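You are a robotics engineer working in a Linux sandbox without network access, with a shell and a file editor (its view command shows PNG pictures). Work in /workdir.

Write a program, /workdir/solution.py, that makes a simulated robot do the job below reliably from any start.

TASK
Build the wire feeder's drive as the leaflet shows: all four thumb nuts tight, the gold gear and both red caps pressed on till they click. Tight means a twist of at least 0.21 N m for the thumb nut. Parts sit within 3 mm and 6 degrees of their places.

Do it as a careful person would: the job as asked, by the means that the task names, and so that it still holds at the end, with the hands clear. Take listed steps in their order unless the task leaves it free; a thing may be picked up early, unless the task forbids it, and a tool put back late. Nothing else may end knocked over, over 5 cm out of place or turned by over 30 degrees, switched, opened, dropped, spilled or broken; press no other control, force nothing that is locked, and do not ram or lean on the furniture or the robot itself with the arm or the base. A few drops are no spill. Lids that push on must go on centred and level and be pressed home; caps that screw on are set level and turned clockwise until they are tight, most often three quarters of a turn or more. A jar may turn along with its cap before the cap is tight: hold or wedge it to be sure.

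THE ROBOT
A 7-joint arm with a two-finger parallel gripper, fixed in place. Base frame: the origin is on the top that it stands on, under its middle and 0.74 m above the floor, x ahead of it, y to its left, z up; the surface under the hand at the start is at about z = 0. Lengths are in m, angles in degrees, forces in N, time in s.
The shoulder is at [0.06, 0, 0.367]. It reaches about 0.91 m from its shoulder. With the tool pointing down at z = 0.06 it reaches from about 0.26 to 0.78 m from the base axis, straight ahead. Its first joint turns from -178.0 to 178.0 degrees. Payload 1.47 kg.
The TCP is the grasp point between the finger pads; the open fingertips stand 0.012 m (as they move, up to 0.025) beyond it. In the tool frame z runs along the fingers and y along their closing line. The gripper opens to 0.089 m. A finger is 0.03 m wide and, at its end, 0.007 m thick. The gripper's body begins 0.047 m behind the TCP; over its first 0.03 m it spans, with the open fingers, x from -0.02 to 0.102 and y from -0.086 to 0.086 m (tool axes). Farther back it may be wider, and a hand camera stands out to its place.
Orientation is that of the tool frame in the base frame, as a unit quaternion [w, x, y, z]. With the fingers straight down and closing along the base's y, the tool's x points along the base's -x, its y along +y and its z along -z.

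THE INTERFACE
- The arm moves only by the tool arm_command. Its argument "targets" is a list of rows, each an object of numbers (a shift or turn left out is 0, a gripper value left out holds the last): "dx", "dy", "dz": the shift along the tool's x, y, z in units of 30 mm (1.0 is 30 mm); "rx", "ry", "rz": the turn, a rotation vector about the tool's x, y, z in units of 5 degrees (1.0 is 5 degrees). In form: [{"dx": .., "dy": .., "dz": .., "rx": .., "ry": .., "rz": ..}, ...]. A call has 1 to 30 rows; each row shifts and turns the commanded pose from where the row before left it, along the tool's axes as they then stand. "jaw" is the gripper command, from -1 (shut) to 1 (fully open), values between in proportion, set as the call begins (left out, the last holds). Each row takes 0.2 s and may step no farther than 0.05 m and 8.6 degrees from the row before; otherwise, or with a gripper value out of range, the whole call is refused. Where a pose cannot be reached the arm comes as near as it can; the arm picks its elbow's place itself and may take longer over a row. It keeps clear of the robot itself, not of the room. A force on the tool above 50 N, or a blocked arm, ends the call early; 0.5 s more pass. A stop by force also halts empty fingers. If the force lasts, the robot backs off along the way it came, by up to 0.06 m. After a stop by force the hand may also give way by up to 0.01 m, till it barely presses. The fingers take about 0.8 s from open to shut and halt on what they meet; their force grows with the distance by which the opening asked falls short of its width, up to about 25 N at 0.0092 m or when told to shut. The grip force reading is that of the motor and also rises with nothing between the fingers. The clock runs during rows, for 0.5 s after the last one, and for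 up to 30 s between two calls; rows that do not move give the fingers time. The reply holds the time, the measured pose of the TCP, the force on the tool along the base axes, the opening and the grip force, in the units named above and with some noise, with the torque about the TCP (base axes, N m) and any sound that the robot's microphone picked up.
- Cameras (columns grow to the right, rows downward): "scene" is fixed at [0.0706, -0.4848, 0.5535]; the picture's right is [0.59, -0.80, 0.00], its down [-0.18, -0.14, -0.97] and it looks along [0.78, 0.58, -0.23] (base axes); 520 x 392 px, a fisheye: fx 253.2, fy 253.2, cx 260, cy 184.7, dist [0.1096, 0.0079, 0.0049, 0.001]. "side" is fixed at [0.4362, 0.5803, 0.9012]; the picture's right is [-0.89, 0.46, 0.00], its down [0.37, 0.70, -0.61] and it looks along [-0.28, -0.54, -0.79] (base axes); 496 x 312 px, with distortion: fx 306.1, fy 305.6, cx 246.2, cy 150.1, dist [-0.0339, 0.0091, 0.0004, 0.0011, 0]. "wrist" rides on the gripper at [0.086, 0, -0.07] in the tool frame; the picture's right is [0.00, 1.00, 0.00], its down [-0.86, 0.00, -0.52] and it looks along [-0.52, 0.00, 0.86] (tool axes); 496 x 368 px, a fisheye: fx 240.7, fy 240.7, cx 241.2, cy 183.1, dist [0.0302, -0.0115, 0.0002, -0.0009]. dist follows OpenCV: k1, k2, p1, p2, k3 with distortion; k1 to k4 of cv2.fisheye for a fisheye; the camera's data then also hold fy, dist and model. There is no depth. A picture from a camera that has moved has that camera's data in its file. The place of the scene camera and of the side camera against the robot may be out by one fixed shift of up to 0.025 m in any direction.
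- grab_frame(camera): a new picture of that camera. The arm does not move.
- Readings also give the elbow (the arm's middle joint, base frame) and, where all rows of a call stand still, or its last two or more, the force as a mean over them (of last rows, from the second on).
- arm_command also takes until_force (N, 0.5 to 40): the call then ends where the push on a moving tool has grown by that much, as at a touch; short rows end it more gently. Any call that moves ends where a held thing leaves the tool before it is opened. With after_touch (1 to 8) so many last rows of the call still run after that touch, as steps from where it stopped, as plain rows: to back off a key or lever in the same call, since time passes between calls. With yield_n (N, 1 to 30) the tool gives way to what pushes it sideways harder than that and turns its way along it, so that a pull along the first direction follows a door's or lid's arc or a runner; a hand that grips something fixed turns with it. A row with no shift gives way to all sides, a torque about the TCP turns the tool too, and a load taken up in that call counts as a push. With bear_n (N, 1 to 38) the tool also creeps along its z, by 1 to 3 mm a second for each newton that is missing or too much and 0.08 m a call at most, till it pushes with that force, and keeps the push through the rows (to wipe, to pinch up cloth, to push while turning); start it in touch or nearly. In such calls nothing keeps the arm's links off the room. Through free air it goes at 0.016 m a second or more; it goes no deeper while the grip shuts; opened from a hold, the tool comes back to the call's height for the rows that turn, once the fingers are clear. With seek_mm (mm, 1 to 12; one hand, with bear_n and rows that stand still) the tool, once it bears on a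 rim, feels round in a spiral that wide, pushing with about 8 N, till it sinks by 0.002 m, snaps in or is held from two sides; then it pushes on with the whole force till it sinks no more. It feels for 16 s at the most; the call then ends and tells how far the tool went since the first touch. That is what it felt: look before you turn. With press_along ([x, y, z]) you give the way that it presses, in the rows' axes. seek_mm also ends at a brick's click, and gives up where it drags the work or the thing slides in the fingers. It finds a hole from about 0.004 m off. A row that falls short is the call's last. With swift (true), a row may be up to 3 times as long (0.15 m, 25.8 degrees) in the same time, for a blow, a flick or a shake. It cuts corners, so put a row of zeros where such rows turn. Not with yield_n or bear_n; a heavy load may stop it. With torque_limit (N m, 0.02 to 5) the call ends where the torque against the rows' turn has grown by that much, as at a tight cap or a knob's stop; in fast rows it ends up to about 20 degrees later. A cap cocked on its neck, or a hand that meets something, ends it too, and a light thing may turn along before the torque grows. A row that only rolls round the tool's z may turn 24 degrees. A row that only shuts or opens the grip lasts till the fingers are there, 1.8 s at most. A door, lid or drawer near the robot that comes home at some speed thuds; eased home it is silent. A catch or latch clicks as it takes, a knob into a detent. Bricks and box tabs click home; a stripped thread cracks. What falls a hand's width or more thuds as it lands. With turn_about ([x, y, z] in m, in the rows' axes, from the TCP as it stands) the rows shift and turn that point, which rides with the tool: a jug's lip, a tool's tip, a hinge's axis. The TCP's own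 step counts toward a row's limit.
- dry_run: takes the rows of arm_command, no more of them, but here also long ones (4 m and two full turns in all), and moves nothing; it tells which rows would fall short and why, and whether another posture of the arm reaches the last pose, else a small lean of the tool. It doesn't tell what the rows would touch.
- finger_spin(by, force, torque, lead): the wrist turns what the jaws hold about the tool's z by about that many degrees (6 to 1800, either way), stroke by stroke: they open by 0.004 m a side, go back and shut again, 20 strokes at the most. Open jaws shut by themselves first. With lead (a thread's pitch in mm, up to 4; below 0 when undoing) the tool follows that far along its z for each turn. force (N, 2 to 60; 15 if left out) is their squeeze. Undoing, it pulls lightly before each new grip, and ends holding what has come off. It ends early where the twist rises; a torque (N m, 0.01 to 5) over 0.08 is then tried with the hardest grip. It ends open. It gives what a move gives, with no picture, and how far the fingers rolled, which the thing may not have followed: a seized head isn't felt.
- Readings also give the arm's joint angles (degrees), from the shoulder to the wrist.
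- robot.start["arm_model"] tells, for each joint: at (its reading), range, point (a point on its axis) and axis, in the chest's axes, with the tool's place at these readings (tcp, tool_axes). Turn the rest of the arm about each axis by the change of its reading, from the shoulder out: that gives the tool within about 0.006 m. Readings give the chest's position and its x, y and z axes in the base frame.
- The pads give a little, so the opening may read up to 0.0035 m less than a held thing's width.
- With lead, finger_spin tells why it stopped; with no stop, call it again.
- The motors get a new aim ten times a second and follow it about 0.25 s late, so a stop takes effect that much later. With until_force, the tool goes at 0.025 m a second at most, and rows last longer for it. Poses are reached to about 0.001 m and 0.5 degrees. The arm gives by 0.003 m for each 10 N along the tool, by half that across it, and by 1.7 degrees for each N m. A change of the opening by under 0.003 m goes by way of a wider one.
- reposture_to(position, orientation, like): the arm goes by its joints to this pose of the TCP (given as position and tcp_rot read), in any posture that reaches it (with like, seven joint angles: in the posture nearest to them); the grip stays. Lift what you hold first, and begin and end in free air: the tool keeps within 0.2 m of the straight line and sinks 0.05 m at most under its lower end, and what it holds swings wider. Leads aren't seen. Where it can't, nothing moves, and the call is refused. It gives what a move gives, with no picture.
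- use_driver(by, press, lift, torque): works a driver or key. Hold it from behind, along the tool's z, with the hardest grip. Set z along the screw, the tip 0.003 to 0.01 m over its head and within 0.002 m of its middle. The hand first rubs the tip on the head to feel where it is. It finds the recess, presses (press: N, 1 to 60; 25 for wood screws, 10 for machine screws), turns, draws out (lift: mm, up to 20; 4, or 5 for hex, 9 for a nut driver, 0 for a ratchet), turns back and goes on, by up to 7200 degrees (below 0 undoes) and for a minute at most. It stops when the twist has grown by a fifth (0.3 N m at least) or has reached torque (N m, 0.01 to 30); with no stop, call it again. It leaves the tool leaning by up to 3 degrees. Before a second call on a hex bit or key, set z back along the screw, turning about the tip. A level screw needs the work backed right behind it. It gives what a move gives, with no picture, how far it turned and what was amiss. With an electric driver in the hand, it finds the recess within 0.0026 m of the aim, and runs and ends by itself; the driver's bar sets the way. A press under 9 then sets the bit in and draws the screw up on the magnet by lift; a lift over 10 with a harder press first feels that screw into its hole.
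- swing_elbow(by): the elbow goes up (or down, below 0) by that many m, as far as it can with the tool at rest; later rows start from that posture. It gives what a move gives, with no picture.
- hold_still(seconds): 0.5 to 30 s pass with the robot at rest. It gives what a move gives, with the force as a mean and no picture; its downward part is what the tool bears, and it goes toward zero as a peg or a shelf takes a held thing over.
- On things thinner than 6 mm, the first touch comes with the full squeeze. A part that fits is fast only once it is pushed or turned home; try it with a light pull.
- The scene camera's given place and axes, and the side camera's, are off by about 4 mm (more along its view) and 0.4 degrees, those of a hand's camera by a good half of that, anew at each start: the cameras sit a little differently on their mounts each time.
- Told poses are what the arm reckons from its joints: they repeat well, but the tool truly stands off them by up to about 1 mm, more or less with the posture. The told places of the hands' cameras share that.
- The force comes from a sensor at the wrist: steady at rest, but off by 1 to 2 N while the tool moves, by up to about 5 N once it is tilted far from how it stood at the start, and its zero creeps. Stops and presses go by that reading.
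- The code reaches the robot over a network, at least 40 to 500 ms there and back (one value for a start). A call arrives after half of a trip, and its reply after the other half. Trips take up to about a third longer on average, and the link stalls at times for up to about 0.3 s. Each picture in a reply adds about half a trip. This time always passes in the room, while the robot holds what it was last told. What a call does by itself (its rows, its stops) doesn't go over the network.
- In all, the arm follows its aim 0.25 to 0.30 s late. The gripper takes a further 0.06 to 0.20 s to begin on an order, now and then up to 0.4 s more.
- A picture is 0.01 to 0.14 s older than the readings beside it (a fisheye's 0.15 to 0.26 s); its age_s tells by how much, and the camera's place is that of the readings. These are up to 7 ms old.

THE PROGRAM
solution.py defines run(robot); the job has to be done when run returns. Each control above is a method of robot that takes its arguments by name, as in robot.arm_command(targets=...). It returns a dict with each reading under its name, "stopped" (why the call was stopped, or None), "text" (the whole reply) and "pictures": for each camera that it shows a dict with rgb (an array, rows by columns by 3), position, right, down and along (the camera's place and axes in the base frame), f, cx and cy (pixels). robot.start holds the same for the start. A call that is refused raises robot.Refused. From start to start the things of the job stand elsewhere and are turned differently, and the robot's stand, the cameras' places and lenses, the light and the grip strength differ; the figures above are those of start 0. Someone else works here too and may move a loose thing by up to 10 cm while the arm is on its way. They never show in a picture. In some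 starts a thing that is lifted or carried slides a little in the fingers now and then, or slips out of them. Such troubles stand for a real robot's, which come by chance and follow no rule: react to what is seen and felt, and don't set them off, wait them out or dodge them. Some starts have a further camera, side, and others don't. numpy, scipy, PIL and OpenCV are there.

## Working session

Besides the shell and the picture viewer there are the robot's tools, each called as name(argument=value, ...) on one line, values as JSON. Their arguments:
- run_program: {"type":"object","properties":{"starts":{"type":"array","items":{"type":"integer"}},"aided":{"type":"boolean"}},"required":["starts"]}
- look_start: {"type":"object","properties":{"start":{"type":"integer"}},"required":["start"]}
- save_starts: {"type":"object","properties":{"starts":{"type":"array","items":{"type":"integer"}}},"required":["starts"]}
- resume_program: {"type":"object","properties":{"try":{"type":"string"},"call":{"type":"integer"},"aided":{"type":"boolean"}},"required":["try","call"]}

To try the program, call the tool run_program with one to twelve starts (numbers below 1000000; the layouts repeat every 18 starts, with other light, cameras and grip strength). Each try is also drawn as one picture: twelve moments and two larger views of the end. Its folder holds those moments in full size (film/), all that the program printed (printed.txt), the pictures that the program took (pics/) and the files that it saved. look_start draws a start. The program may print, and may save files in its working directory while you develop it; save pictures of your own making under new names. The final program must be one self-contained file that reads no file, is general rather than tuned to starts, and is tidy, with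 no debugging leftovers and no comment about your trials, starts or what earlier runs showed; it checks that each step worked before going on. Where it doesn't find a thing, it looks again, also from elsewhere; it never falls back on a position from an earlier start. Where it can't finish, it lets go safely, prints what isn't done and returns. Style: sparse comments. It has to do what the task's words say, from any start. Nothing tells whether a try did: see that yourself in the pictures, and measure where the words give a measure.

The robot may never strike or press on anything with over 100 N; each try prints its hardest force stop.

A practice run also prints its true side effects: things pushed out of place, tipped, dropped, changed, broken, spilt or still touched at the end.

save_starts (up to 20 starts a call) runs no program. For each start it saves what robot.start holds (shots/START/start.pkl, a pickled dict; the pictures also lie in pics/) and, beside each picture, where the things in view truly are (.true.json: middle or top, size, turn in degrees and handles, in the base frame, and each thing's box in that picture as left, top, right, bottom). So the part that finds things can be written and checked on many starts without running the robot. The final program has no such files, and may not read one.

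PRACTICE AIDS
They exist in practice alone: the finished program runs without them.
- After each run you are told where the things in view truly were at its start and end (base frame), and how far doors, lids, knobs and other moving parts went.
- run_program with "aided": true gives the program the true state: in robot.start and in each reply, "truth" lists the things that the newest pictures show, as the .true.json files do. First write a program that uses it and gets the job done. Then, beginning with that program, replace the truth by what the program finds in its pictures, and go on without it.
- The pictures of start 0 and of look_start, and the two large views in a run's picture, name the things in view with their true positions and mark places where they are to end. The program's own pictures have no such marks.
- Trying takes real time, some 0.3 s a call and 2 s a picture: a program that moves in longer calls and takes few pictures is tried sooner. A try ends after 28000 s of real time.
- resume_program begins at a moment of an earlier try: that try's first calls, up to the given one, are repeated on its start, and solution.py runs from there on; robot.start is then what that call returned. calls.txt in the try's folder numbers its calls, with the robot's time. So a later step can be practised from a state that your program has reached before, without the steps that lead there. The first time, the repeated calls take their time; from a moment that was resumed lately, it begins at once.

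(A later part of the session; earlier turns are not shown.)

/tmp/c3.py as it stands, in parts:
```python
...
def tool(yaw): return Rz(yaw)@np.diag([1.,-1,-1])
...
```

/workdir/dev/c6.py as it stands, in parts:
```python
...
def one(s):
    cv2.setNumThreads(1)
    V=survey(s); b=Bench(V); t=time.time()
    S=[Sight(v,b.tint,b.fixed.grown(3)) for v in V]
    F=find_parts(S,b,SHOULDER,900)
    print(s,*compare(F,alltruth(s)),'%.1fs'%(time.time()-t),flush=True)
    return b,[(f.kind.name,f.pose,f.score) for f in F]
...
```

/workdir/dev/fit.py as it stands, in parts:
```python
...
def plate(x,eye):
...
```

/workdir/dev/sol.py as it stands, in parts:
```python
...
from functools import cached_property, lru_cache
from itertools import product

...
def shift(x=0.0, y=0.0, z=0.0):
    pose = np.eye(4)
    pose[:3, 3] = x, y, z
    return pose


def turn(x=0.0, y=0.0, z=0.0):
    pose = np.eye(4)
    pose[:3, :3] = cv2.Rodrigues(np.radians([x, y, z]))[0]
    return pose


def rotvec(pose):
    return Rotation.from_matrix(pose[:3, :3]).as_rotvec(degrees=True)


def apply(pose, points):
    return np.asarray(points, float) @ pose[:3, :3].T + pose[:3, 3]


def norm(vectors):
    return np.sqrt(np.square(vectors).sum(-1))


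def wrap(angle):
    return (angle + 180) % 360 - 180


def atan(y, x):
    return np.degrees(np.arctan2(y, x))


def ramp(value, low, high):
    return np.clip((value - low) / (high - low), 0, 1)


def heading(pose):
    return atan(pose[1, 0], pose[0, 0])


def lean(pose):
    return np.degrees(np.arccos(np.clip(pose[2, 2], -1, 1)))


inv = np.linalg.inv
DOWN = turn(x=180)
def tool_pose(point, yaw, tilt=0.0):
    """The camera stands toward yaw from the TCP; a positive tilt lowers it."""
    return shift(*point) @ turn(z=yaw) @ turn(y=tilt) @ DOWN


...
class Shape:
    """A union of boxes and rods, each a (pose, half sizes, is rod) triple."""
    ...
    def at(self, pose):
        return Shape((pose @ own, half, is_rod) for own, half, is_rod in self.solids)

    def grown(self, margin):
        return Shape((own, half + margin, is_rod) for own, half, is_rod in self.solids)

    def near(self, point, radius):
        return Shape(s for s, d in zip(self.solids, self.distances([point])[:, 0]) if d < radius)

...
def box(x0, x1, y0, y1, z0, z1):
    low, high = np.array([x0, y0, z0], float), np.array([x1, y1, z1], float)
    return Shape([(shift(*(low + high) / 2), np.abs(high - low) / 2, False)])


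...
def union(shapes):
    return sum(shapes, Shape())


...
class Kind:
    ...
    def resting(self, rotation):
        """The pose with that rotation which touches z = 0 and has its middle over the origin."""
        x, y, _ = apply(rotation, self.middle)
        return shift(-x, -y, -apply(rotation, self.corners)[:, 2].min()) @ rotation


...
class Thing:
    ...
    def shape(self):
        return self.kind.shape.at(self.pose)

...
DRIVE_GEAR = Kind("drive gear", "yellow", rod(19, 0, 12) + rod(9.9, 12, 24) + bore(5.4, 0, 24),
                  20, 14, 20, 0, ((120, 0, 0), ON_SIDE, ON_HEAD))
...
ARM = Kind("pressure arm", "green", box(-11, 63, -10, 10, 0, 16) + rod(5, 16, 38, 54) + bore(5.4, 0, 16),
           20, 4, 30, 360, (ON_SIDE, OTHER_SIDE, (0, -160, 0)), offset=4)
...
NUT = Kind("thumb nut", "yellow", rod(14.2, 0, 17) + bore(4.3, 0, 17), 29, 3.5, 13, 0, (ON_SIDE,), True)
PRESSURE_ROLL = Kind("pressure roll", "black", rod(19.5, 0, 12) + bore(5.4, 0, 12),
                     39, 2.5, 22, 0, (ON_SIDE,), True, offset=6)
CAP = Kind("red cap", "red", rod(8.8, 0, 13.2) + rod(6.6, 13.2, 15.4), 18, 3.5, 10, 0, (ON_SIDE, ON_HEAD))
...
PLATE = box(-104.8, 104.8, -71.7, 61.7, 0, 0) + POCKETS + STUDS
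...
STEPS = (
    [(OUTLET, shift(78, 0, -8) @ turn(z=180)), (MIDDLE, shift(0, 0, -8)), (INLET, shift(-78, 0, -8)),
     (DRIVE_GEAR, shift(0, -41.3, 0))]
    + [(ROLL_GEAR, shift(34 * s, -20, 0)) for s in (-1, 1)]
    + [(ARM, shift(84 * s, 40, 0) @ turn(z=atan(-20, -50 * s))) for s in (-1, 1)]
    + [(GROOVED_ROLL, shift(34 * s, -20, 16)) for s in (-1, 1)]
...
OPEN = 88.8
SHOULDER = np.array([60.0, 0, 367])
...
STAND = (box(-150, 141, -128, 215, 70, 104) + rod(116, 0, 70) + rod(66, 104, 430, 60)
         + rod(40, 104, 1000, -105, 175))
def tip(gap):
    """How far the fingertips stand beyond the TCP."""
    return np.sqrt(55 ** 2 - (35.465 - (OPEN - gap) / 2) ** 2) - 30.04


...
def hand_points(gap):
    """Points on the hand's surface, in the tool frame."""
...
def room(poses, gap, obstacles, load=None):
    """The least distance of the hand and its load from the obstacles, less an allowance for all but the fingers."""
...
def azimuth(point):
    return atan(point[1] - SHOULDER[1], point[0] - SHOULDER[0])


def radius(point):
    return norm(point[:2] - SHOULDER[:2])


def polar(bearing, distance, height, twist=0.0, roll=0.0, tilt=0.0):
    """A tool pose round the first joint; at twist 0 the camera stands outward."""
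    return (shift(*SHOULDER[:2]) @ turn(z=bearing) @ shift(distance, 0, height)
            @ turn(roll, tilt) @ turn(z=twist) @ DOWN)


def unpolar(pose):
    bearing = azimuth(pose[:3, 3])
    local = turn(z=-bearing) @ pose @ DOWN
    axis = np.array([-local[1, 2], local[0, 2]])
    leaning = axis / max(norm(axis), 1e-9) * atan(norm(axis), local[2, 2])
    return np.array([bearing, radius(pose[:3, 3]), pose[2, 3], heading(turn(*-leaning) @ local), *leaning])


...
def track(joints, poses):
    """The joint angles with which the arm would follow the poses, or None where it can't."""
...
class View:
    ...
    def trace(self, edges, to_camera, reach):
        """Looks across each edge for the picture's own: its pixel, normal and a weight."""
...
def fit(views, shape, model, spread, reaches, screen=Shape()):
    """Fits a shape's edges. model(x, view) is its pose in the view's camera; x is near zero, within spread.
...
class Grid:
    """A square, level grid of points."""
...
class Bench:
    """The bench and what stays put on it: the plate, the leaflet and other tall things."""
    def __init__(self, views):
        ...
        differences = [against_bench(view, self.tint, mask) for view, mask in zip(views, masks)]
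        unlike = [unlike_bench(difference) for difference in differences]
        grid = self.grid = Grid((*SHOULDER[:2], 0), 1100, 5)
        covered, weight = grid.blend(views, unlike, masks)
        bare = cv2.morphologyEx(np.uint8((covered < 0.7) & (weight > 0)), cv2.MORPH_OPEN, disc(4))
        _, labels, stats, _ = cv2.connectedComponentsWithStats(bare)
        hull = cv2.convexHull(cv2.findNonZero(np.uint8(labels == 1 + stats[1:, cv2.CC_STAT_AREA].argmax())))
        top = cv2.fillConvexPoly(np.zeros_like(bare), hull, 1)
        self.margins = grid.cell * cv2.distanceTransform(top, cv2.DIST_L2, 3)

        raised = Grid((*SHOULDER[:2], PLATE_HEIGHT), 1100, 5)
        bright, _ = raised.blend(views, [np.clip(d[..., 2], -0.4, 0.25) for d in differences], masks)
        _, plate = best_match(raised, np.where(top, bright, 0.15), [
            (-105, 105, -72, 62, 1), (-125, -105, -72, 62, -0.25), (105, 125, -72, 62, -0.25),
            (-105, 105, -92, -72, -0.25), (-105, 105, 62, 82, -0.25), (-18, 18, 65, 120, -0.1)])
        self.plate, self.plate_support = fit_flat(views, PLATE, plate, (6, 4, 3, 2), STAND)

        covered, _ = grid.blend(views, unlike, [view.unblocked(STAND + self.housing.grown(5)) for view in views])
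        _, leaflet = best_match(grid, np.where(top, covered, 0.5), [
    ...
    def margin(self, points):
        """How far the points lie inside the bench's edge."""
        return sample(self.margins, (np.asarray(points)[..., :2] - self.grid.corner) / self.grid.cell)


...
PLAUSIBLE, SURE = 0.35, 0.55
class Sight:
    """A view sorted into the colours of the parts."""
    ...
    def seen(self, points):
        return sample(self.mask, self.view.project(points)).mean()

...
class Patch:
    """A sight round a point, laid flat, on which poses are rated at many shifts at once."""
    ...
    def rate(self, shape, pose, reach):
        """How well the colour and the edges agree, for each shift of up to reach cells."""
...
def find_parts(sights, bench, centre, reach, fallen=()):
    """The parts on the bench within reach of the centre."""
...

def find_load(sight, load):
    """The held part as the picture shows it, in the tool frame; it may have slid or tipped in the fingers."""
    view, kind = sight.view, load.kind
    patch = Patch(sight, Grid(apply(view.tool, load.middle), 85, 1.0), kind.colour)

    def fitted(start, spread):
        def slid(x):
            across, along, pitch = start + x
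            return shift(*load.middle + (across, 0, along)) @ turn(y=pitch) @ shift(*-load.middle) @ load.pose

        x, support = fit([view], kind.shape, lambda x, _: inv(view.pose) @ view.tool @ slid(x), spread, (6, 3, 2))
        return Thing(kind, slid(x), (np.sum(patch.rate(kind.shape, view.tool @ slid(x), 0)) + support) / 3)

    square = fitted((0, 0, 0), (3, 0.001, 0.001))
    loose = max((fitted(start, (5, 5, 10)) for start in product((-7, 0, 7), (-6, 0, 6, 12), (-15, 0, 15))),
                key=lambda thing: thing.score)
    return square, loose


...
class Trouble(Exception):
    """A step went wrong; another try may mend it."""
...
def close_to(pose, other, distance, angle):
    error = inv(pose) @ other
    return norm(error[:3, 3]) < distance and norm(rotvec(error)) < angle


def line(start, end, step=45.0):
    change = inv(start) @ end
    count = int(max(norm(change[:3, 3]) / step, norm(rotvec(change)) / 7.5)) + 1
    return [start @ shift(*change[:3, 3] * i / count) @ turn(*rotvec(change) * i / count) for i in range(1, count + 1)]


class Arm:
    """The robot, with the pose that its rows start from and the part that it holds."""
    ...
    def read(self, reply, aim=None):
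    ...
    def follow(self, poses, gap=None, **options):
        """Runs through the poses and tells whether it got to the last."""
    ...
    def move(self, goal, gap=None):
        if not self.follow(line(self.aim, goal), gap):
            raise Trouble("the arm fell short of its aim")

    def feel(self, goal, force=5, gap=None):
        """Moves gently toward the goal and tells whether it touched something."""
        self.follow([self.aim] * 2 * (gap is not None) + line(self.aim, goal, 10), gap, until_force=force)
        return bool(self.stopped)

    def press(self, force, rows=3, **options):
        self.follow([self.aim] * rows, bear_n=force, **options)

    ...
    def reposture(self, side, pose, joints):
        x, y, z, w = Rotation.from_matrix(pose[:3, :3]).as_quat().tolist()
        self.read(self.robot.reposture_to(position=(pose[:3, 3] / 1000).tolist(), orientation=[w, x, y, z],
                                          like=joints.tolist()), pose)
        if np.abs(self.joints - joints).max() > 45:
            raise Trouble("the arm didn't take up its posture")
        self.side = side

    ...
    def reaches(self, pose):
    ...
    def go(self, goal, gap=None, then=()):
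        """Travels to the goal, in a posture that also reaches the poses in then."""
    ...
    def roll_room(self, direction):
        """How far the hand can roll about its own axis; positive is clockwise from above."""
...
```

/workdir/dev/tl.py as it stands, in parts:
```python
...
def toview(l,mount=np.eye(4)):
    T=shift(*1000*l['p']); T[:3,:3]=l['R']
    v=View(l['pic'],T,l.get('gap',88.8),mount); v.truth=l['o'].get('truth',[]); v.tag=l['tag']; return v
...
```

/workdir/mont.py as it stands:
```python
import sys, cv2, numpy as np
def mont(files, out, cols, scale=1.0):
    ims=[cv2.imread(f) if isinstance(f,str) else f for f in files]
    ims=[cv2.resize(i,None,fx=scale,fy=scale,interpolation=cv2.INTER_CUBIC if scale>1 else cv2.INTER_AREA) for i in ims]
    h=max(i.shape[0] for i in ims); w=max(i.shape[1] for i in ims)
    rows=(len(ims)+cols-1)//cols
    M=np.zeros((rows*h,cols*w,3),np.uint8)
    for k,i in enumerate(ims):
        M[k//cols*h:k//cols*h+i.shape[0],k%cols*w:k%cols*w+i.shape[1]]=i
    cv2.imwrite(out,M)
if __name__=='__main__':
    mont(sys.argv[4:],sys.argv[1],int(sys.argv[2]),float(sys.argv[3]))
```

View /tmp/a.png

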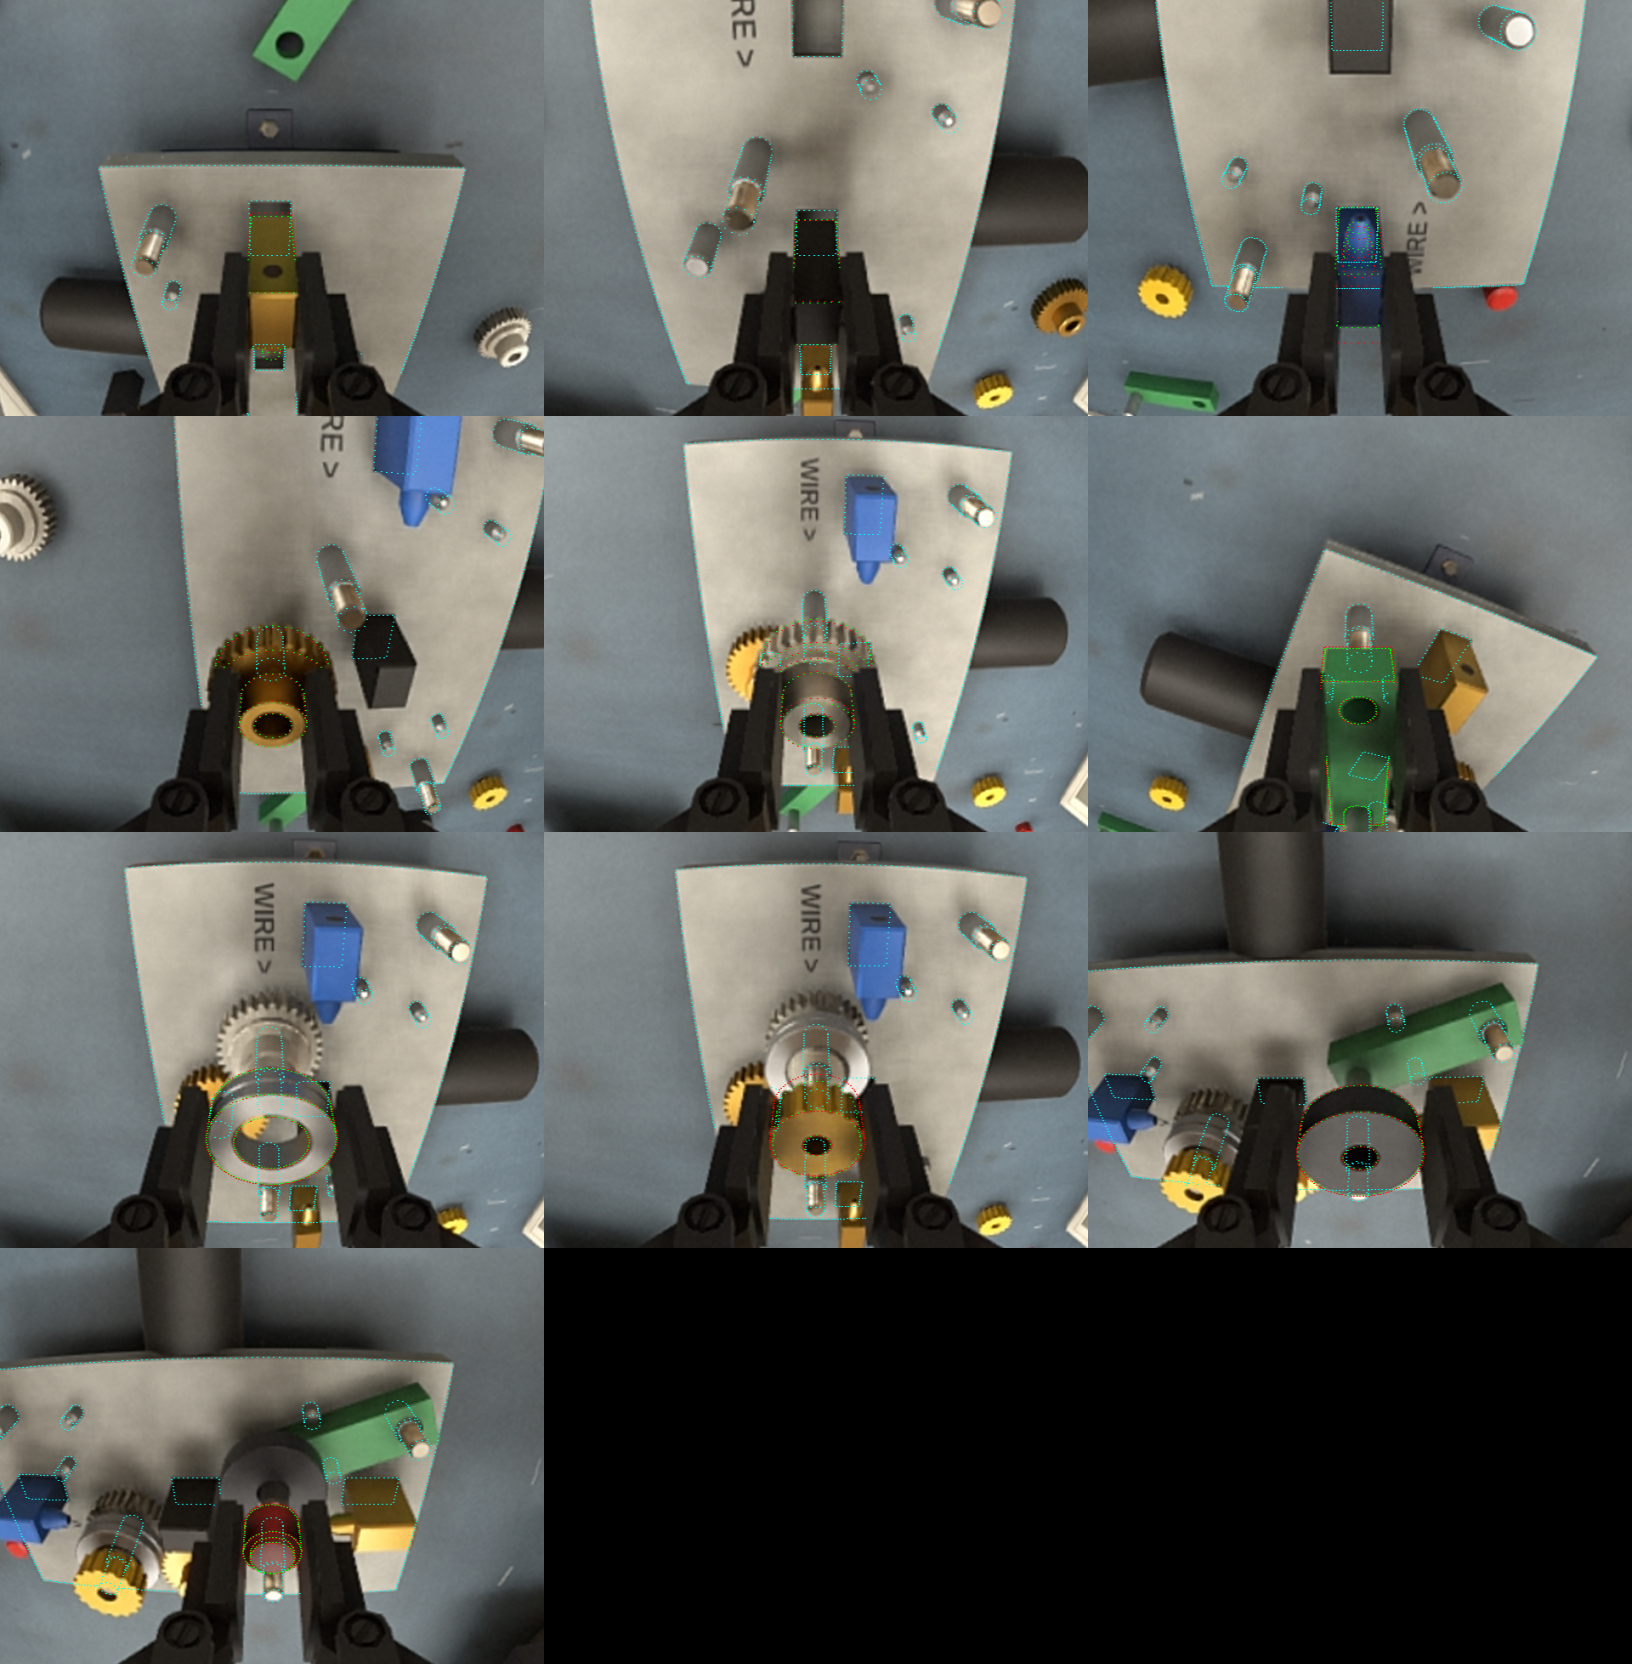

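```bash
cd /workdir && cat > dev/c10.py <<'E'
from tl import *
c=pickle.load(open('dev/cal5.pkl','rb'))
M=shift(c['cx'],c['cy'],c['cz'])@turn(c['ca'],c['cb'],c['cc'])
b=pickle.load(open('dev/bench.pkl','rb'))[5][0]; b.plate=shift(257.5,415.3,46)@turn(z=-90.07)
L=pickle.load(open('runs/011_start5/log.pkl','rb'))
J={'outlet guide':(0,24,(258.4,336.9)),'middle guide':(1,24,(257.8,415.4)),'inlet guide':(2,24,None),'drive gear':(3,13.5,(216.6,414.9)),'roll gear':(4,17.5,(237.7,449.1)),'pressure arm':(7,4,None),'grooved roll':(8,2,(238,450)),'thumb nut':(10,6,None),'pressure roll':(15,2,None),'roll cap':(17,4,None)}
for n,l in enumerate(L):
    if not l['tag'].startswith('hover') or l['tag'][6:] not in J: continue
    i,th,fin=J.pop(l['tag'][6:]); kind,place=STEPS[i]; l['gap']=L[n-1]['gap']=kind.width; v=toview(l,M)
    seat=b.plate@place; held=inv(v.tool)@seat
    yaw=round(heading(DOWN@held)/180)*180 if kind.period else 0
    held=shift(round(held[0,3]/2)*2 if kind in(ARM,PRESSURE_ROLL) else 0,0,th+tip(kind.width))@DOWN@turn(z=yaw)
    for view in (toview(L[n-1],M),v):
        S=Sight(view,b.tint,Shape()); load=Thing(kind,held); patch=Patch(S,Grid(apply(view.tool,load.middle),85,1.0),kind.colour)
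        out=[]
        for dz in (-8,-4,0,4,8,12,16):
            sl=lambda x:shift(z=dz+x[0])@held
            x,s=fit([view],kind.shape,lambda x,_:inv(view.pose)@view.tool@sl(x),(2,),(3,2,2))
            c,e=np.ravel(patch.rate(kind.shape,view.tool@sl(x),0)); out.append('%5.1f:%2d/%2d/%2d=%2d'%(dz+x[0],100*c,100*e,100*s,100*(c+e+s)/3))
        print('%-20s'%view.tag,*out)
E
OPENBLAS_NUM_THREADS=1 python3 dev/c10.py
```

```text
lift outlet guide     -8.9:30/30/33=31  -1.8:51/45/64=53   0.3:55/50/63=56   4.7:50/34/40=41   6.9:47/33/37=39  11.9:43/29/33=35  15.9:43/27/34=35
hover outlet guide    -7.5:19/37/51=35  -2.1:35/44/66=49   0.2:41/52/71=55   3.6:39/41/50=44   7.6:33/42/61=45  11.6:30/39/49=39  15.6:28/39/47=38
lift middle guide     -8.7:20/33/28=27  -1.2:35/49/55=46  -0.9:34/49/51=45   4.7:37/38/25=33   6.7:44/39/28=37  13.4:41/37/31=36  18.5:45/44/39=42
hover middle guide    -9.5:11/40/47=33  -1.5:27/53/66=49  -0.9:29/55/69=51   5.9:27/52/64=47   6.1:26/52/63=47  12.3:26/42/39=36  18.3:24/49/50=41
lift inlet guide      -8.3:-9/41/25=19  -4.8:-5/42/28=21  -0.2: 9/52/30=30   3.2:17/57/48=41   8.2:26/45/31=34  11.8:35/41/31=36  17.0:42/38/30=37
hover inlet guide     -7.9:-1/38/31=22  -4.2: 3/38/32=24   2.5:20/49/42=37   5.2:25/52/48=42   8.7:29/52/57=46  12.0:29/49/41=40  14.9:26/47/41=38
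lift drive gear       -7.2:-11/37/30=18  -3.9:-6/41/34=23   0.7:42/58/58=53   5.0: 9/53/41=34   6.2: 4/52/31=29  13.0: 7/48/31=29  16.1:20/49/28=32
hover drive gear      -7.4:-21/32/26=12  -4.0:-12/43/37=22   0.5:31/58/61=50   4.7:-3/48/38=27   7.1:-9/51/34=25  13.1:-7/55/34=27  16.4: 1/54/30=28
lift roll gear        -8.7:-17/33/30=15  -4.0:-6/32/32=19   1.1:40/46/47=44   1.4:34/46/48=43   8.1: 0/36/31=22  13.0: 0/37/36=24  17.5: 2/37/30=23
hover roll gear       -8.4:-32/35/30=11  -3.9:-29/30/35=12   1.0: 0/45/54=33   4.6:-8/37/32=20   8.4:-30/37/32=13  12.9:-25/38/36=16  16.0:-26/35/29=12
lift pressure arm     -8.1:15/38/33=29  -3.4:25/41/42=36   0.0:37/66/79=61   3.4:40/48/40=43   5.4:39/44/34=39   9.7:36/42/20=33  15.4:40/37/15=31
hover pressure arm    -7.0:12/32/30=25  -2.1:29/47/37=37  -0.8:28/54/41=41   3.0:30/38/23=30   8.1: 8/36/26=23  13.6: 1/33/23=19  13.7: 1/32/23=19
lift grooved roll     -7.3:-13/39/20=15  -4.0:26/34/25=28   0.6:45/70/77=64   0.6:46/70/77=64   7.9:-23/38/29=14  12.0:-36/46/38=16  16.6:-31/32/14= 5
hover grooved roll    -7.8:-8/35/20=16  -3.9: 7/31/30=23   0.6:20/61/65=49   0.7:17/61/65=47   8.0:-37/35/36=11  12.1:-37/53/39=18  16.7:-39/35/27= 8
lift thumb nut        -6.3: 7/36/28=24  -5.3:16/33/32=27  -0.3:50/58/49=52   3.2:39/32/25=32   9.2: 2/40/22=22  11.6: 1/34/27=21  16.5:10/32/20=21
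hover thumb nut       -6.4:-2/34/29=20  -4.6:32/33/34=33  -0.4:39/54/58=50   3.2:28/26/32=29   8.8:-13/45/25=19  11.9:-21/48/37=21  14.5:-15/35/29=16
lift pressure roll    -9.1:-5/36/21=17  -2.1:58/39/20=39   1.3:76/67/80=75   1.3:76/67/80=75   9.9:11/36/16=21  13.4: 4/45/34=27  13.5: 5/45/34=28
hover pressure roll   -9.2:11/35/19=21  -3.5:30/26/19=25   1.2:49/74/92=71   1.2:48/74/91=71  10.3:-11/41/23=17  13.1:-17/47/39=23  13.2:-15/48/39=24
lift roll cap         -7.3:12/36/32=27  -4.1:34/43/43=40   0.8:55/62/75=64   5.2:39/33/30=34   6.7:30/35/23=29  13.5:17/47/25=30  16.3:11/49/15=25
hover roll cap        -7.5:-9/44/35=23  -4.6: 2/44/43=30   0.1:22/59/78=53   2.2:23/50/37=37   9.5:17/36/24=25  12.8: 7/45/33=28  16.0:-2/48/19=21
```

```bash
cd /workdir && python3 - <<'E'
p='src/f_find.py'; s=open(p).read()
a=s.index('def find_load(')
s=s[:a]+'''def find_load(sight, load):
    """How far a held part sits from where it should, across the fingers and along them."""
    view, kind = sight.view, load.kind
    patch = Patch(sight, Grid(apply(view.tool, load.middle), 85, 1.0), kind.colour)

    def fitted(start, spread):
        def slid(x):
            return view.tool @ shift(x[0], 0, start + x[1]) @ load.pose

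        x, support = fit([view], kind.shape, lambda x, _: inv(view.pose) @ slid(x), spread, (4, 2, 2))
        return np.sum(patch.rate(kind.shape, slid(x), 0)) + support, x[0], start + x[1]

    slides = [fitted(start, (0.001, 2)) for start in (-6, 4, 8, 12, 16)]
    return max([fitted(0, (2, 0.001))] + [slide for slide in slides if abs(slide[2]) > 3])[1:]
'''
open(p,'w').write(s)
p='src/e_scene.py'; s=open(p).read()
s=s.replace("        self.margins = grid.cell * cv2.distanceTransform(top, cv2.DIST_L2, 3)\n","        self.margins = grid.cell * cv2.distanceTransform(top, cv2.DIST_L2, 3)\n        self.spots = grid.points[::4, ::4][grid.cell * cv2.distanceTransform(bare * top, cv2.DIST_L2, 3)[::4, ::4] > 35]\n")
open(p,'w').write(s)
E
cat > src/h_grip.py <<'E'


# ---------------------------------------------------------------- grips

APPROACH = 50
RELEASE, STRADDLE, PEEK = 7, 10, 40     # how much wider than a part the fingers stand


@dataclass
class Grip:
    tool: np.ndarray            # the tool's pose as it shuts
    held: np.ndarray            # the part's pose in the tool
    width: float
    cost: float
    seat: np.ndarray = None     # the part's pose on the plate; None if it has to be set down and gripped anew

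    @property
    def before(self):
        return self.tool @ shift(z=-APPROACH)


def spun(thing):
    return [thing.pose @ turn(z=angle) for angle in range(0, 360, thing.kind.period or 15)]


def holds(kind):
    """The part's poses in the tool with which it can be fitted."""
    return [inv(shift(kind.offset, 0, kind.tips + tip(kind.width)) @ turn(z=flip) @ DOWN)
            for flip in ((0, 180) if kind.offset or kind.period == 360 else (0,))]


def righting_tilt(held):
    """The tool's tilt that brings a held part nearest to upright, and what is then still missing."""
    needed = atan(-held[0, 2], -held[2, 2])
    tilt = np.clip(needed, -60, 40)
    return tilt, abs(needed - tilt)


def fitting_grips(thing, seats):
    if lean(thing.pose) < 10:
        for seat, pose in product(seats, spun(thing)):
            yield Grip(pose @ inv(seat.held), seat.held, seat.width, seat.cost, seat.seat)


def slanted_grips(thing):
    """Grips on a part's body for bringing it nearer or standing it up."""
    own, half, is_rod = thing.shape.solids[0]
    for spin in range(0, 360, 15 if is_rod else 90):
        axis, width = (own @ turn(z=spin))[:3, 1], 2 * half[int(spin % 180 == 0)]
        if abs(axis[2]) > 0.15:
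            continue
        for tilt, roll in product((-60, -45, -30, -15, 0, 15, 30, 40), (0,) if is_rod else (0, -12, 12, -24, 24)):
            tool = tool_pose(own[:3, 3], atan(axis[1], axis[0]) + 90, tilt)
            later, missing = righting_tilt(inv(tool) @ thing.pose)
            tool = tool @ shift(-9 * np.sign(tilt) * (tilt * later > 0), 0, 10 - tip(width))
            rolled = tool @ shift(z=tip(width)) @ turn(x=roll) @ shift(z=-tip(width))
            lowest = min(apply(rolled, hand_points(round(width + more)))[:, 2].min() for more in (0, STRADDLE))
            raised = shift(z=max(0, apply(thing.pose, thing.kind.corners)[:, 2].min() + 2 - lowest))
            cost = (tilt ** 2 + later ** 2) / 500 + abs(roll) / 3 + missing / 3 + width / 20
            yield Grip(raised @ rolled, inv(raised @ tool) @ thing.pose, width, cost)
E
cat > src/i_job.py <<'E'


# ---------------------------------------------------------------- the job

HOVER, SEATED = 14, 3.5
PITCH, TIGHT, TIGHTENING = 2.0, 0.23, 0.29
LOOKALIKES = ("black", "steel", "white")


class Job:
    def __init__(self, robot):
        self.arm, self.troubles = Arm(robot), (Trouble, robot.Refused)
        self.bench, self.loose, self.built = None, [], []
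        self.fallen, self.leads, self.misses = set(), [], []

    # ---- looking

    def survey(self, distance):
        arm = self.arm
        arm.move(shift(z=max(0, 410 - arm.pose[2, 3])) @ arm.aim, OPEN)
        bearing = azimuth(arm.pose[:3, 3])
        start = polar(bearing, distance, 410)
        arm.reposture(0, start, track([bearing, -5, 0, 115, 0, 70, 0], [start])[-1])
        views = []
        for index, bearing in enumerate(np.linspace(88, -88, 9) * (1 if bearing > 0 else -1)):
            arm.go(polar(bearing, distance, 410, tilt=0 if index % 2 else -28))
            views.append(arm.look())
        bench = Bench(views)
        if bench.plate_support < 0.3:
            raise Trouble("the drive's plate wasn't found")
        arm.obstacles = STAND + bench.tall
        arm.ground = box(-999, 999, -999, 999, -99, 40) + box(-115, 115, -82, 126, -99, 45).at(bench.plate)
        self.calibrate(bench, views)
        self.bench = bench
        self.loose = find_parts([self.sight(view) for view in views], bench, SHOULDER, 900)

    def calibrate(self, bench, views):
        """Fits the camera's mount and the plate together, from pictures with the hand turned."""
        def model(x, view):
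            return inv(view.told @ shift(*x[:3]) @ turn(*x[3:6])) @ bench.plate @ shift(*x[6:8]) @ turn(z=x[8])

        middle, close = bench.plate[:3, 3], []
        for twist in (0, 100, -100):
            self.arm.go(polar(azimuth(middle), max(radius(middle), 270), 135, twist))
            close.append(self.arm.look())
        x, support = fit(views + close, PLATE, model, (3, 3, 3, 0.3, 0.3, 0.3, 9, 9, 3), (12, 8, 5, 3, 2, 2), STAND)
        if support < 0.5:
            raise Trouble("the pictures of the plate don't agree")
        bench.plate = bench.plate @ shift(*x[6:8]) @ turn(z=x[8])
        self.arm.mount = shift(*x[:3]) @ turn(*x[3:6])
        for view in views:
            view.mount = self.arm.mount

    @property
    def standing(self):
        return self.bench.fixed + union(thing.shape for thing in self.built)

    def sight(self, view):
        return Sight(view, self.bench.tint, self.standing.grown(2))

    def look(self, centre, reach):
        """Takes a picture and renews what is known of the loose parts near the centre."""
        sight = self.sight(self.arm.look())

        def in_view(thing):
            return sight.seen(apply(thing.pose, thing.kind.corners))

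        found = [thing for thing in find_parts([sight], self.bench, centre, reach, self.fallen) if in_view(thing) > 0.6]
        self.loose = found + [thing for thing in self.loose
                              if (norm(thing.middle[:2] - centre[:2]) > reach - 25 or in_view(thing) < 0.9)
                              and all(norm(thing.middle - other.middle) > 22 for other in found)]
        return found

    def look_over(self, point):
        for height in (210, 300, 390):
            distance = radius(point)
            pose = polar(azimuth(point), np.clip(distance + 30, 270, 580), height, tilt=-30 * ramp(distance, 480, 700))
            if room([pose], OPEN, self.arm.obstacles) > 20:
                self.arm.go(pose, OPEN)
                self.look(point, 190)
                return

    def search(self, kind):
        """The loose parts of a kind, likeliest first; where none is known, it looks for one."""
        def doubt(thing):
            return (max(0, SURE - thing.score) + norm(thing.middle - self.bench.plate[:3, 3]) / 1e4
                    + 0.1 * sum(norm(thing.middle - miss) < 15 for miss in self.misses))

        def known(limit):
            return sorted((thing for thing in self.loose if thing.kind is kind and doubt(thing) < limit), key=doubt)

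        while self.leads:
            self.look_over(self.leads.pop())
        colours = LOOKALIKES if kind.colour in LOOKALIKES else (kind.colour,)
        points = [thing.middle for thing in sorted(self.loose, key=lambda thing: thing.score)
                  if thing.kind.colour in colours]
        rings = [polar(bearing * way, distance, 0)[:3, 3]
                 for distance, way in ((280, 1), (480, -1), (700, 1)) for bearing in range(-110, 111, 22)]
        for point in points + [point for point in rings if self.bench.margin([point])[0] > 0]:
            if known(0.26):
                break
            self.fallen.add(kind)
            self.look_over(point)
        if not known(9):
            raise Trouble(f"no {kind.name} was found")
        return known(9)

    # ---- picking up and setting down

    def effort(self, tool):
        return abs(wrap(unpolar(tool)[3] - 40 * self.arm.side)) / 100

    def seats(self, goal):
        """For each way of holding the part, the grip that has the most room on the plate."""
        kind, seats = goal.kind, []
        around = self.standing.near(goal.middle, 80)
        for held in holds(kind):
            options = []
            for pose in spun(goal):
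                tool, gap = pose @ inv(held), kind.width + RELEASE
                if room([tool, shift(z=80) @ tool], gap, self.arm.obstacles) > 10:
                    cost = self.effort(tool) - 5 * min(room([tool], gap, around), 2)
                    options.append(Grip(tool, held, kind.width, cost, pose))
            seats += islice((grip for grip in sorted(options, key=lambda grip: grip.cost) if self.arm.reaches(grip.tool)), 1)
        return seats

    def best_grip(self, thing, seats):
        others = self.standing + union(other.shape for other in self.loose if other is not thing)
        others = (others.near(thing.middle, 150) + self.arm.obstacles.grown(6)).near(thing.middle, 300)
        for grips in (fitting_grips(thing, seats), slanted_grips(thing)):
            best = None
            for cost, grip in sorted(((grip.cost + self.effort(grip.tool), grip) for grip in grips), key=lambda g: g[0]):
                if best and cost >= best.cost:
                    break
                free = min(room([grip.tool, grip.tool @ shift(z=-APPROACH / 2)], grip.width + STRADDLE, others),
                           room([grip.before], min(grip.width + PEEK, OPEN), others) - 2)
                grip.cost = cost + 5 - min(free, 5)
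                if free > 0 and (not best or grip.cost < best.cost) and self.arm.reaches(grip.tool):
                    best = grip
            if best:
                return best
        return None

    def fetch(self, kind, seats):
        """Picks up a part of the kind and returns the grip."""
        arm = self.arm
        for thing in self.search(kind):
            if grip := self.best_grip(thing, seats):
                break
        else:
            self.leads.append(thing.middle)
            raise Trouble(f"the {kind.name} can't be gripped where it lies")
        self.leads = [thing.middle]
        arm.go(grip.before, min(grip.width + PEEK, OPEN), then=[grip.tool])
        found = [other for other in self.look(thing.middle, 100)
                 if other.kind is kind and norm(other.middle - thing.middle) < 30]
        if not found or not (grip := self.best_grip(found[0], seats)):
            self.misses.append(thing.middle)
            raise Trouble(f"the {kind.name} isn't where it was")
        if close_to(arm.aim, grip.before, 15, 15) and track(arm.joints, [grip.before, grip.tool]):
            arm.move(grip.before, grip.width + STRADDLE)
        else:
            arm.go(grip.before, grip.width + STRADDLE, then=[grip.tool])
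        arm.feel(grip.tool)
        if close_to(arm.pose, grip.tool, 3, 3):
            arm.grip(0)
            if abs(arm.gap - grip.width) < 2.5:
                across, _, along = (inv(arm.pose) @ grip.tool)[:3, 3]
                arm.load, arm.width = Thing(kind, shift(across, 0, along) @ grip.held), grip.width
                self.loose.remove(found[0])
                self.leads = []
                return grip
            arm.grip(max(arm.gap, grip.width) + STRADDLE)
        self.misses.append(found[0].middle)
        arm.move(grip.before)
        raise Trouble(f"the fingers didn't get the {kind.name}")

    def set_down(self):
        """Stands the held part on a free piece of the bench."""
        arm, load = self.arm, self.arm.load
        spots = self.bench.spots
        free = (self.standing + union(thing.shape for thing in self.loose)).distance(spots + (0, 0, 10))
        costs = (norm(spots - arm.pose[:3, 3]) + 20 * np.maximum(0, 75 - np.minimum(free, self.bench.margin(spots)))
                 + 20 * np.maximum(0, np.abs(norm(spots[:, :2] - SHOULDER[:2]) - 450) - 140))
        tilt, _ = righting_tilt(load.pose)
        points = np.vstack([hand_points(round(arm.gap)), apply(load.pose, load.kind.corners)])
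        for spot, twist in product(spots[np.argsort(costs)[:100:5]], (0, -90, 90, -160, 160)):
            tool = tool_pose(spot, azimuth(spot) + twist, tilt) @ shift(*-load.middle)
            tool = shift(z=-apply(tool, points)[:, 2].min()) @ tool
            if room([tool], arm.gap + PEEK, self.standing) > 20 and arm.reaches(tool):
                arm.go(shift(z=25) @ tool, then=[tool])
                arm.feel(shift(z=-8) @ tool, 4)
                self.loose.append(Thing(load.kind, shift(*spot) @ load.kind.resting(turn(*rotvec(tool @ load.pose)))))
                self.let_go(APPROACH)
                return
        raise Trouble("there is no room on the bench")

    def let_go(self, retreat):
        arm = self.arm
        arm.load = None
        arm.grip(arm.width + RELEASE)
        arm.follow(line(arm.aim, arm.aim @ shift(z=-retreat)))

    # ---- fitting

    def line_up(self, seat):
        """Holds the part over its seat, looks, and returns the tool's pose that would seat it."""
        arm, load, plate = self.arm, self.arm.load, self.bench.plate
        goal = seat @ inv(load.pose)
        arm.go(shift(z=load.kind.travel + HOVER) @ goal, then=[goal])
        view = arm.look()
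        across, along = find_load(Sight(view, self.bench.tint, Shape()), load)
        load.pose = shift(across, 0, along) @ load.pose
        if abs(along) > 3 or abs(across) > 3:
            raise Trouble(f"the {load.kind.name} slid in the fingers")
        screen = union(thing.shape for thing in self.built) + load.shape.at(view.tool)
        x, support = fit([view], PLATE, lambda x, _: inv(view.pose) @ shift(*x[:3]) @ plate @ turn(z=x[3]),
                         (2, 2, 2, 0.5), (5, 3, 2), screen.grown(1) + STAND)
        if support > 0.5:
            seat = shift(*x[:3]) @ plate @ turn(z=x[3]) @ inv(plate) @ seat
        return seat @ inv(load.pose)

    def lower(self, goal):
        """Lowers the part till it touches; tells how far over its seat that is."""
        arm = self.arm
        over = shift(z=arm.load.kind.travel + HOVER - 4) @ goal
        arm.follow([over] + line(over, shift(z=-5) @ goal, 10), until_force=5)
        return self.height(goal)

    def height(self, goal):
        return self.arm.pose[2, 3] - goal[2, 3]

    def insert(self, goal):
        arm, kind = self.arm, self.arm.load.kind
        arm.clicked = False
        if self.lower(goal) > kind.travel - 5:
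            arm.press(10, seek_mm=3)
        if kind is ARM and SEATED < self.height(goal) < kind.travel - 5:
            arm.follow([arm.aim @ turn(z=4 * np.sin(i * np.pi / 8)) for i in range(17)], bear_n=6)
        if kind in (DRIVE_GEAR, CAP):
            for force in (12, 18, 24):
                if not arm.clicked and self.height(goal) < kind.travel - 2:
                    arm.press(force, 6)
            if not arm.clicked:
                raise Trouble(f"the {kind.name} didn't click")
            return
        if SEATED < self.height(goal) < kind.travel - 5:
            arm.press(10, seek_mm=2)
        if abs(self.height(goal)) > SEATED:
            raise Trouble(f"the {kind.name} didn't go home")

    def screw(self, goal):
        arm, width = self.arm, NUT.width
        back = arm.roll_room(-1)
        arm.roll(back, 0)
        goal = goal @ arm.load.pose @ turn(z=-back) @ inv(arm.load.pose)
        if abs(self.lower(goal) - NUT.travel) > SEATED:
            raise Trouble("the thumb nut missed its stud")
        arm.roll(arm.roll_room(1), 0, sink=2.5, torque_limit=0.12)
        height = self.height(goal)
        if not arm.feel(shift(z=5) @ arm.pose, 3):
            raise Trouble("the thumb nut didn't take the thread")
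        arm.load = None
        for _ in range(24):
            arm.roll(arm.roll_room(-1), width + RELEASE, sink=self.height(goal) - max(height, 0) - 4)
            angle, before = arm.roll_room(1), self.height(goal)
            arm.roll(angle, width - 6, sink=PITCH * angle / 360, torque_limit=0.1)
            height += self.height(goal) - before
            if arm.stopped and self.tighten():
                return
        raise Trouble("the thumb nut didn't get tight")

    def tighten(self):
        arm = self.arm
        arm.roll(max(arm.roll_room(-1), -90), NUT.width + RELEASE)
        slack = arm.twist
        arm.grip(0)
        arm.roll(min(arm.roll_room(1), 100), 0, step=4, torque_limit=TIGHTENING)
        return bool(arm.stopped) or abs(arm.twist - slack) > TIGHT

    def install(self, goal):
        arm, kind = self.arm, goal.kind
        seats = self.seats(goal)
        if not seats:
            raise Trouble(f"the {kind.name}'s place is out of reach")
        grip = self.fetch(kind, seats)
        if grip.seat is None:
            arm.move(shift(z=10) @ grip.before)
            self.set_down()
            return False
        tool = self.line_up(grip.seat)
        if kind is NUT:
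            self.screw(tool)
        else:
            self.insert(tool)
        self.built.append(goal)
        self.let_go(APPROACH)
        return True

    def recover(self):
        """Frees the hand after a step that went wrong."""
        arm = self.arm
        if arm.load and arm.gap > arm.width - 5:
            try:
                self.set_down()
            except self.troubles as trouble:
                print(f"Setting it down failed: {trouble}.")
        if arm.load and arm.gap < arm.width - 5:
            self.fallen.add(arm.load.kind)
            self.leads.append(arm.pose[:3, 3])
            arm.load = None

    def persist(self, task, tries):
        for attempt in range(tries):
            try:
                if not self.arm.load and task(attempt):
                    return True
            except self.troubles as trouble:
                print(f"Trying again: {trouble}.")
            self.recover()
        return False

    def build(self):
        if self.persist(lambda attempt: self.survey(400 + 40 * attempt) or True, 3):
            for kind, place in STEPS:
                if not self.persist(lambda _: self.install(Thing(kind, self.bench.plate @ place)), 10):
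                    break
        self.persist(lambda _: self.arm.move(shift(z=max(0, 200 - self.arm.pose[2, 3])) @ self.arm.aim) or True, 2)
        missing = [kind.name for kind, _ in STEPS[len(self.built):]]
        print(f"Not fitted: {', '.join(missing)}." if missing else "The drive is built.")


def run(robot):
    Job(robot).build()
E
sed -i 's/^from itertools import product/from itertools import islice, product/' src/a_geometry.py
cat > dev/trace.py <<'E'


# ======== dev tracing (not part of the final program)
import pickle, time, traceback
_F = None
_VIEWS = []
_T = [0.0]
np.set_printoptions(suppress=True, precision=1, linewidth=220)
def say(*a):
    print('%6.1f' % _T[0], *a, file=_F, flush=True)
def _fmt(t):
    return '%s %s yaw %.0f lean %.0f sc %.2f' % (t.kind.name, t.middle.round(1), heading(t.pose), lean(t.pose), t.score)
class Proxy:
    def __init__(s, r):
        s._r = r; s.start = r.start; s.Refused = r.Refused; s.n = 0
    def __getattr__(s, name):
        def call(**kw):
            s.n += 1
            try:
                o = getattr(s._r, name)(**kw)
            except s._r.Refused as e:
                say('REFUSED', name, e, {k: v for k, v in kw.items() if k != 'targets'}); raise
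            if name == 'grab_frame':
                s.truth = o.get('truth'); say('#%d pic %d' % (s.n, len(_VIEWS))); s.pic = o['pictures']['wrist']; return o
            _T[0] = o['time_s']
            a = {k: (round(v, 2) if isinstance(v, float) else v) for k, v in kw.items() if k not in ('targets', 'position', 'orientation', 'like')}
            rows = kw.get('targets', [])
            say('#%d' % s.n, name[:3], len(rows), 'rz%.0f' % (5 * sum(r['rz'] for r in rows)), a or '', (1000 * np.array(o['position'])), 'F', o['force'], 'Tz', o['wrist_torque'][2], 'gap %.1f/%s' % (1000 * o['finger_gap'], o['gripper_force']),
                np.array(o['joint angles']).round().astype(int).tolist(), (o['stopped'] or '')[:90], o.get('heard') or '', 'SHORT' if 'out of reach' in o['text'] else '')
            return o
        return call
def _wrap(owner, name, after):
    f = getattr(owner, name) if not isinstance(owner, dict) else owner[name]
    def g(*a, **k):
        t = time.process_time(); r = f(*a, **k); after(r, a, time.process_time() - t); return r
    owner.__setitem__(name, g) if isinstance(owner, dict) else setattr(owner, name, g)
_run = run
def run(robot):
    global _F
    _F = open('out.txt', 'w'); robot = Proxy(robot); job = Job(robot); t0 = time.time()
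    _wrap(Arm, 'look', lambda r, a, t: _VIEWS.append(dict(pic=robot.pic, tool=r.tool, gap=a[0].gap, truth=robot.truth, call=robot.n, built=len(job.built), load=a[0].load and (a[0].load.kind.name, a[0].load.pose.copy()))))
    _wrap(globals(), 'find_parts', lambda r, a, t: say('found %.1fs' % t, *['\n         ' + _fmt(x) for x in r]))
    _wrap(globals(), 'find_load', lambda r, a, t: say('load', np.round(r, 1)))
    _wrap(Job, 'calibrate', lambda r, a, t: say('plate', a[1].plate[:3, 3], round(heading(a[1].plate), 2), 'mount', a[0].arm.mount[:3, 3], rotvec(a[0].arm.mount).round(2).tolist()))
    _wrap(Job, 'best_grip', lambda r, a, t: say('grip %.1fs' % t, _fmt(a[1]), r and (unpolar(r.tool), round(r.cost, 1), 'slanted' if r.seat is None else '')))
    _wrap(Job, 'seats', lambda r, a, t: say('===== step', len(job.built), a[1].kind.name, '%.1fs' % t, [(unpolar(g.tool)[:4].round().tolist(), round(g.cost, 1)) for g in r]))
    _wrap(Job, 'line_up', lambda r, a, t: say('goal', r[:3, 3], 'plate shift', (r @ job.arm.load.pose - a[1])[:3, 3].round(2).tolist()))
    _wrap(Job, 'lower', lambda r, a, t: say('touch at %.1f' % r))
    _wrap(Job, 'insert', lambda r, a, t: say('seated', (job.arm.pose - a[1])[:3, 3]))
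    _wrap(Trouble, '__init__', lambda r, a, t: say('TROUBLE', a[1]))
    try:
        DEV(job) if 'DEV' in globals() else job.build()
    except Exception:
        say(traceback.format_exc()); print(traceback.format_exc()[-600:])
    finally:
        pickle.dump(dict(views=_VIEWS, mount=job.arm.mount, plate=job.bench and job.bench.plate), open('log.pkl', 'wb'))
        print('sim %.0f s, real %.0f s, %d calls' % (_T[0], time.time() - t0, robot.n))
E
cat > build.sh <<'E'
#!/bin/sh
# ./build.sh [final | extra-dev-file]
cd /workdir && cat src/[a-z]_*.py > dev/sol.py
if [ "$1" = final ]; then cp dev/sol.py solution.py; else cat dev/sol.py dev/trace.py $1 > solution.py; fi
E
./build.sh; python3 -c "import ast;ast.parse(open('solution.py').read())"; python3 --version; cat dev/c6.py
```

```text
Python 3.13.15
from tl import *
from multiprocessing import Pool
def one(s):
    cv2.setNumThreads(1)
    V=survey(s); b=Bench(V); t=time.time()
    S=[Sight(v,b.tint,b.fixed.grown(3)) for v in V]
    F=find_parts(S,b,SHOULDER,900)
    print(s,*compare(F,alltruth(s)),'%.1fs'%(time.time()-t),flush=True)
    return b,[(f.kind.name,f.pose,f.score) for f in F]
with Pool(2) as p: pickle.dump(p.map(one,range(18),1),open('dev/bench.pkl','wb'))
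```

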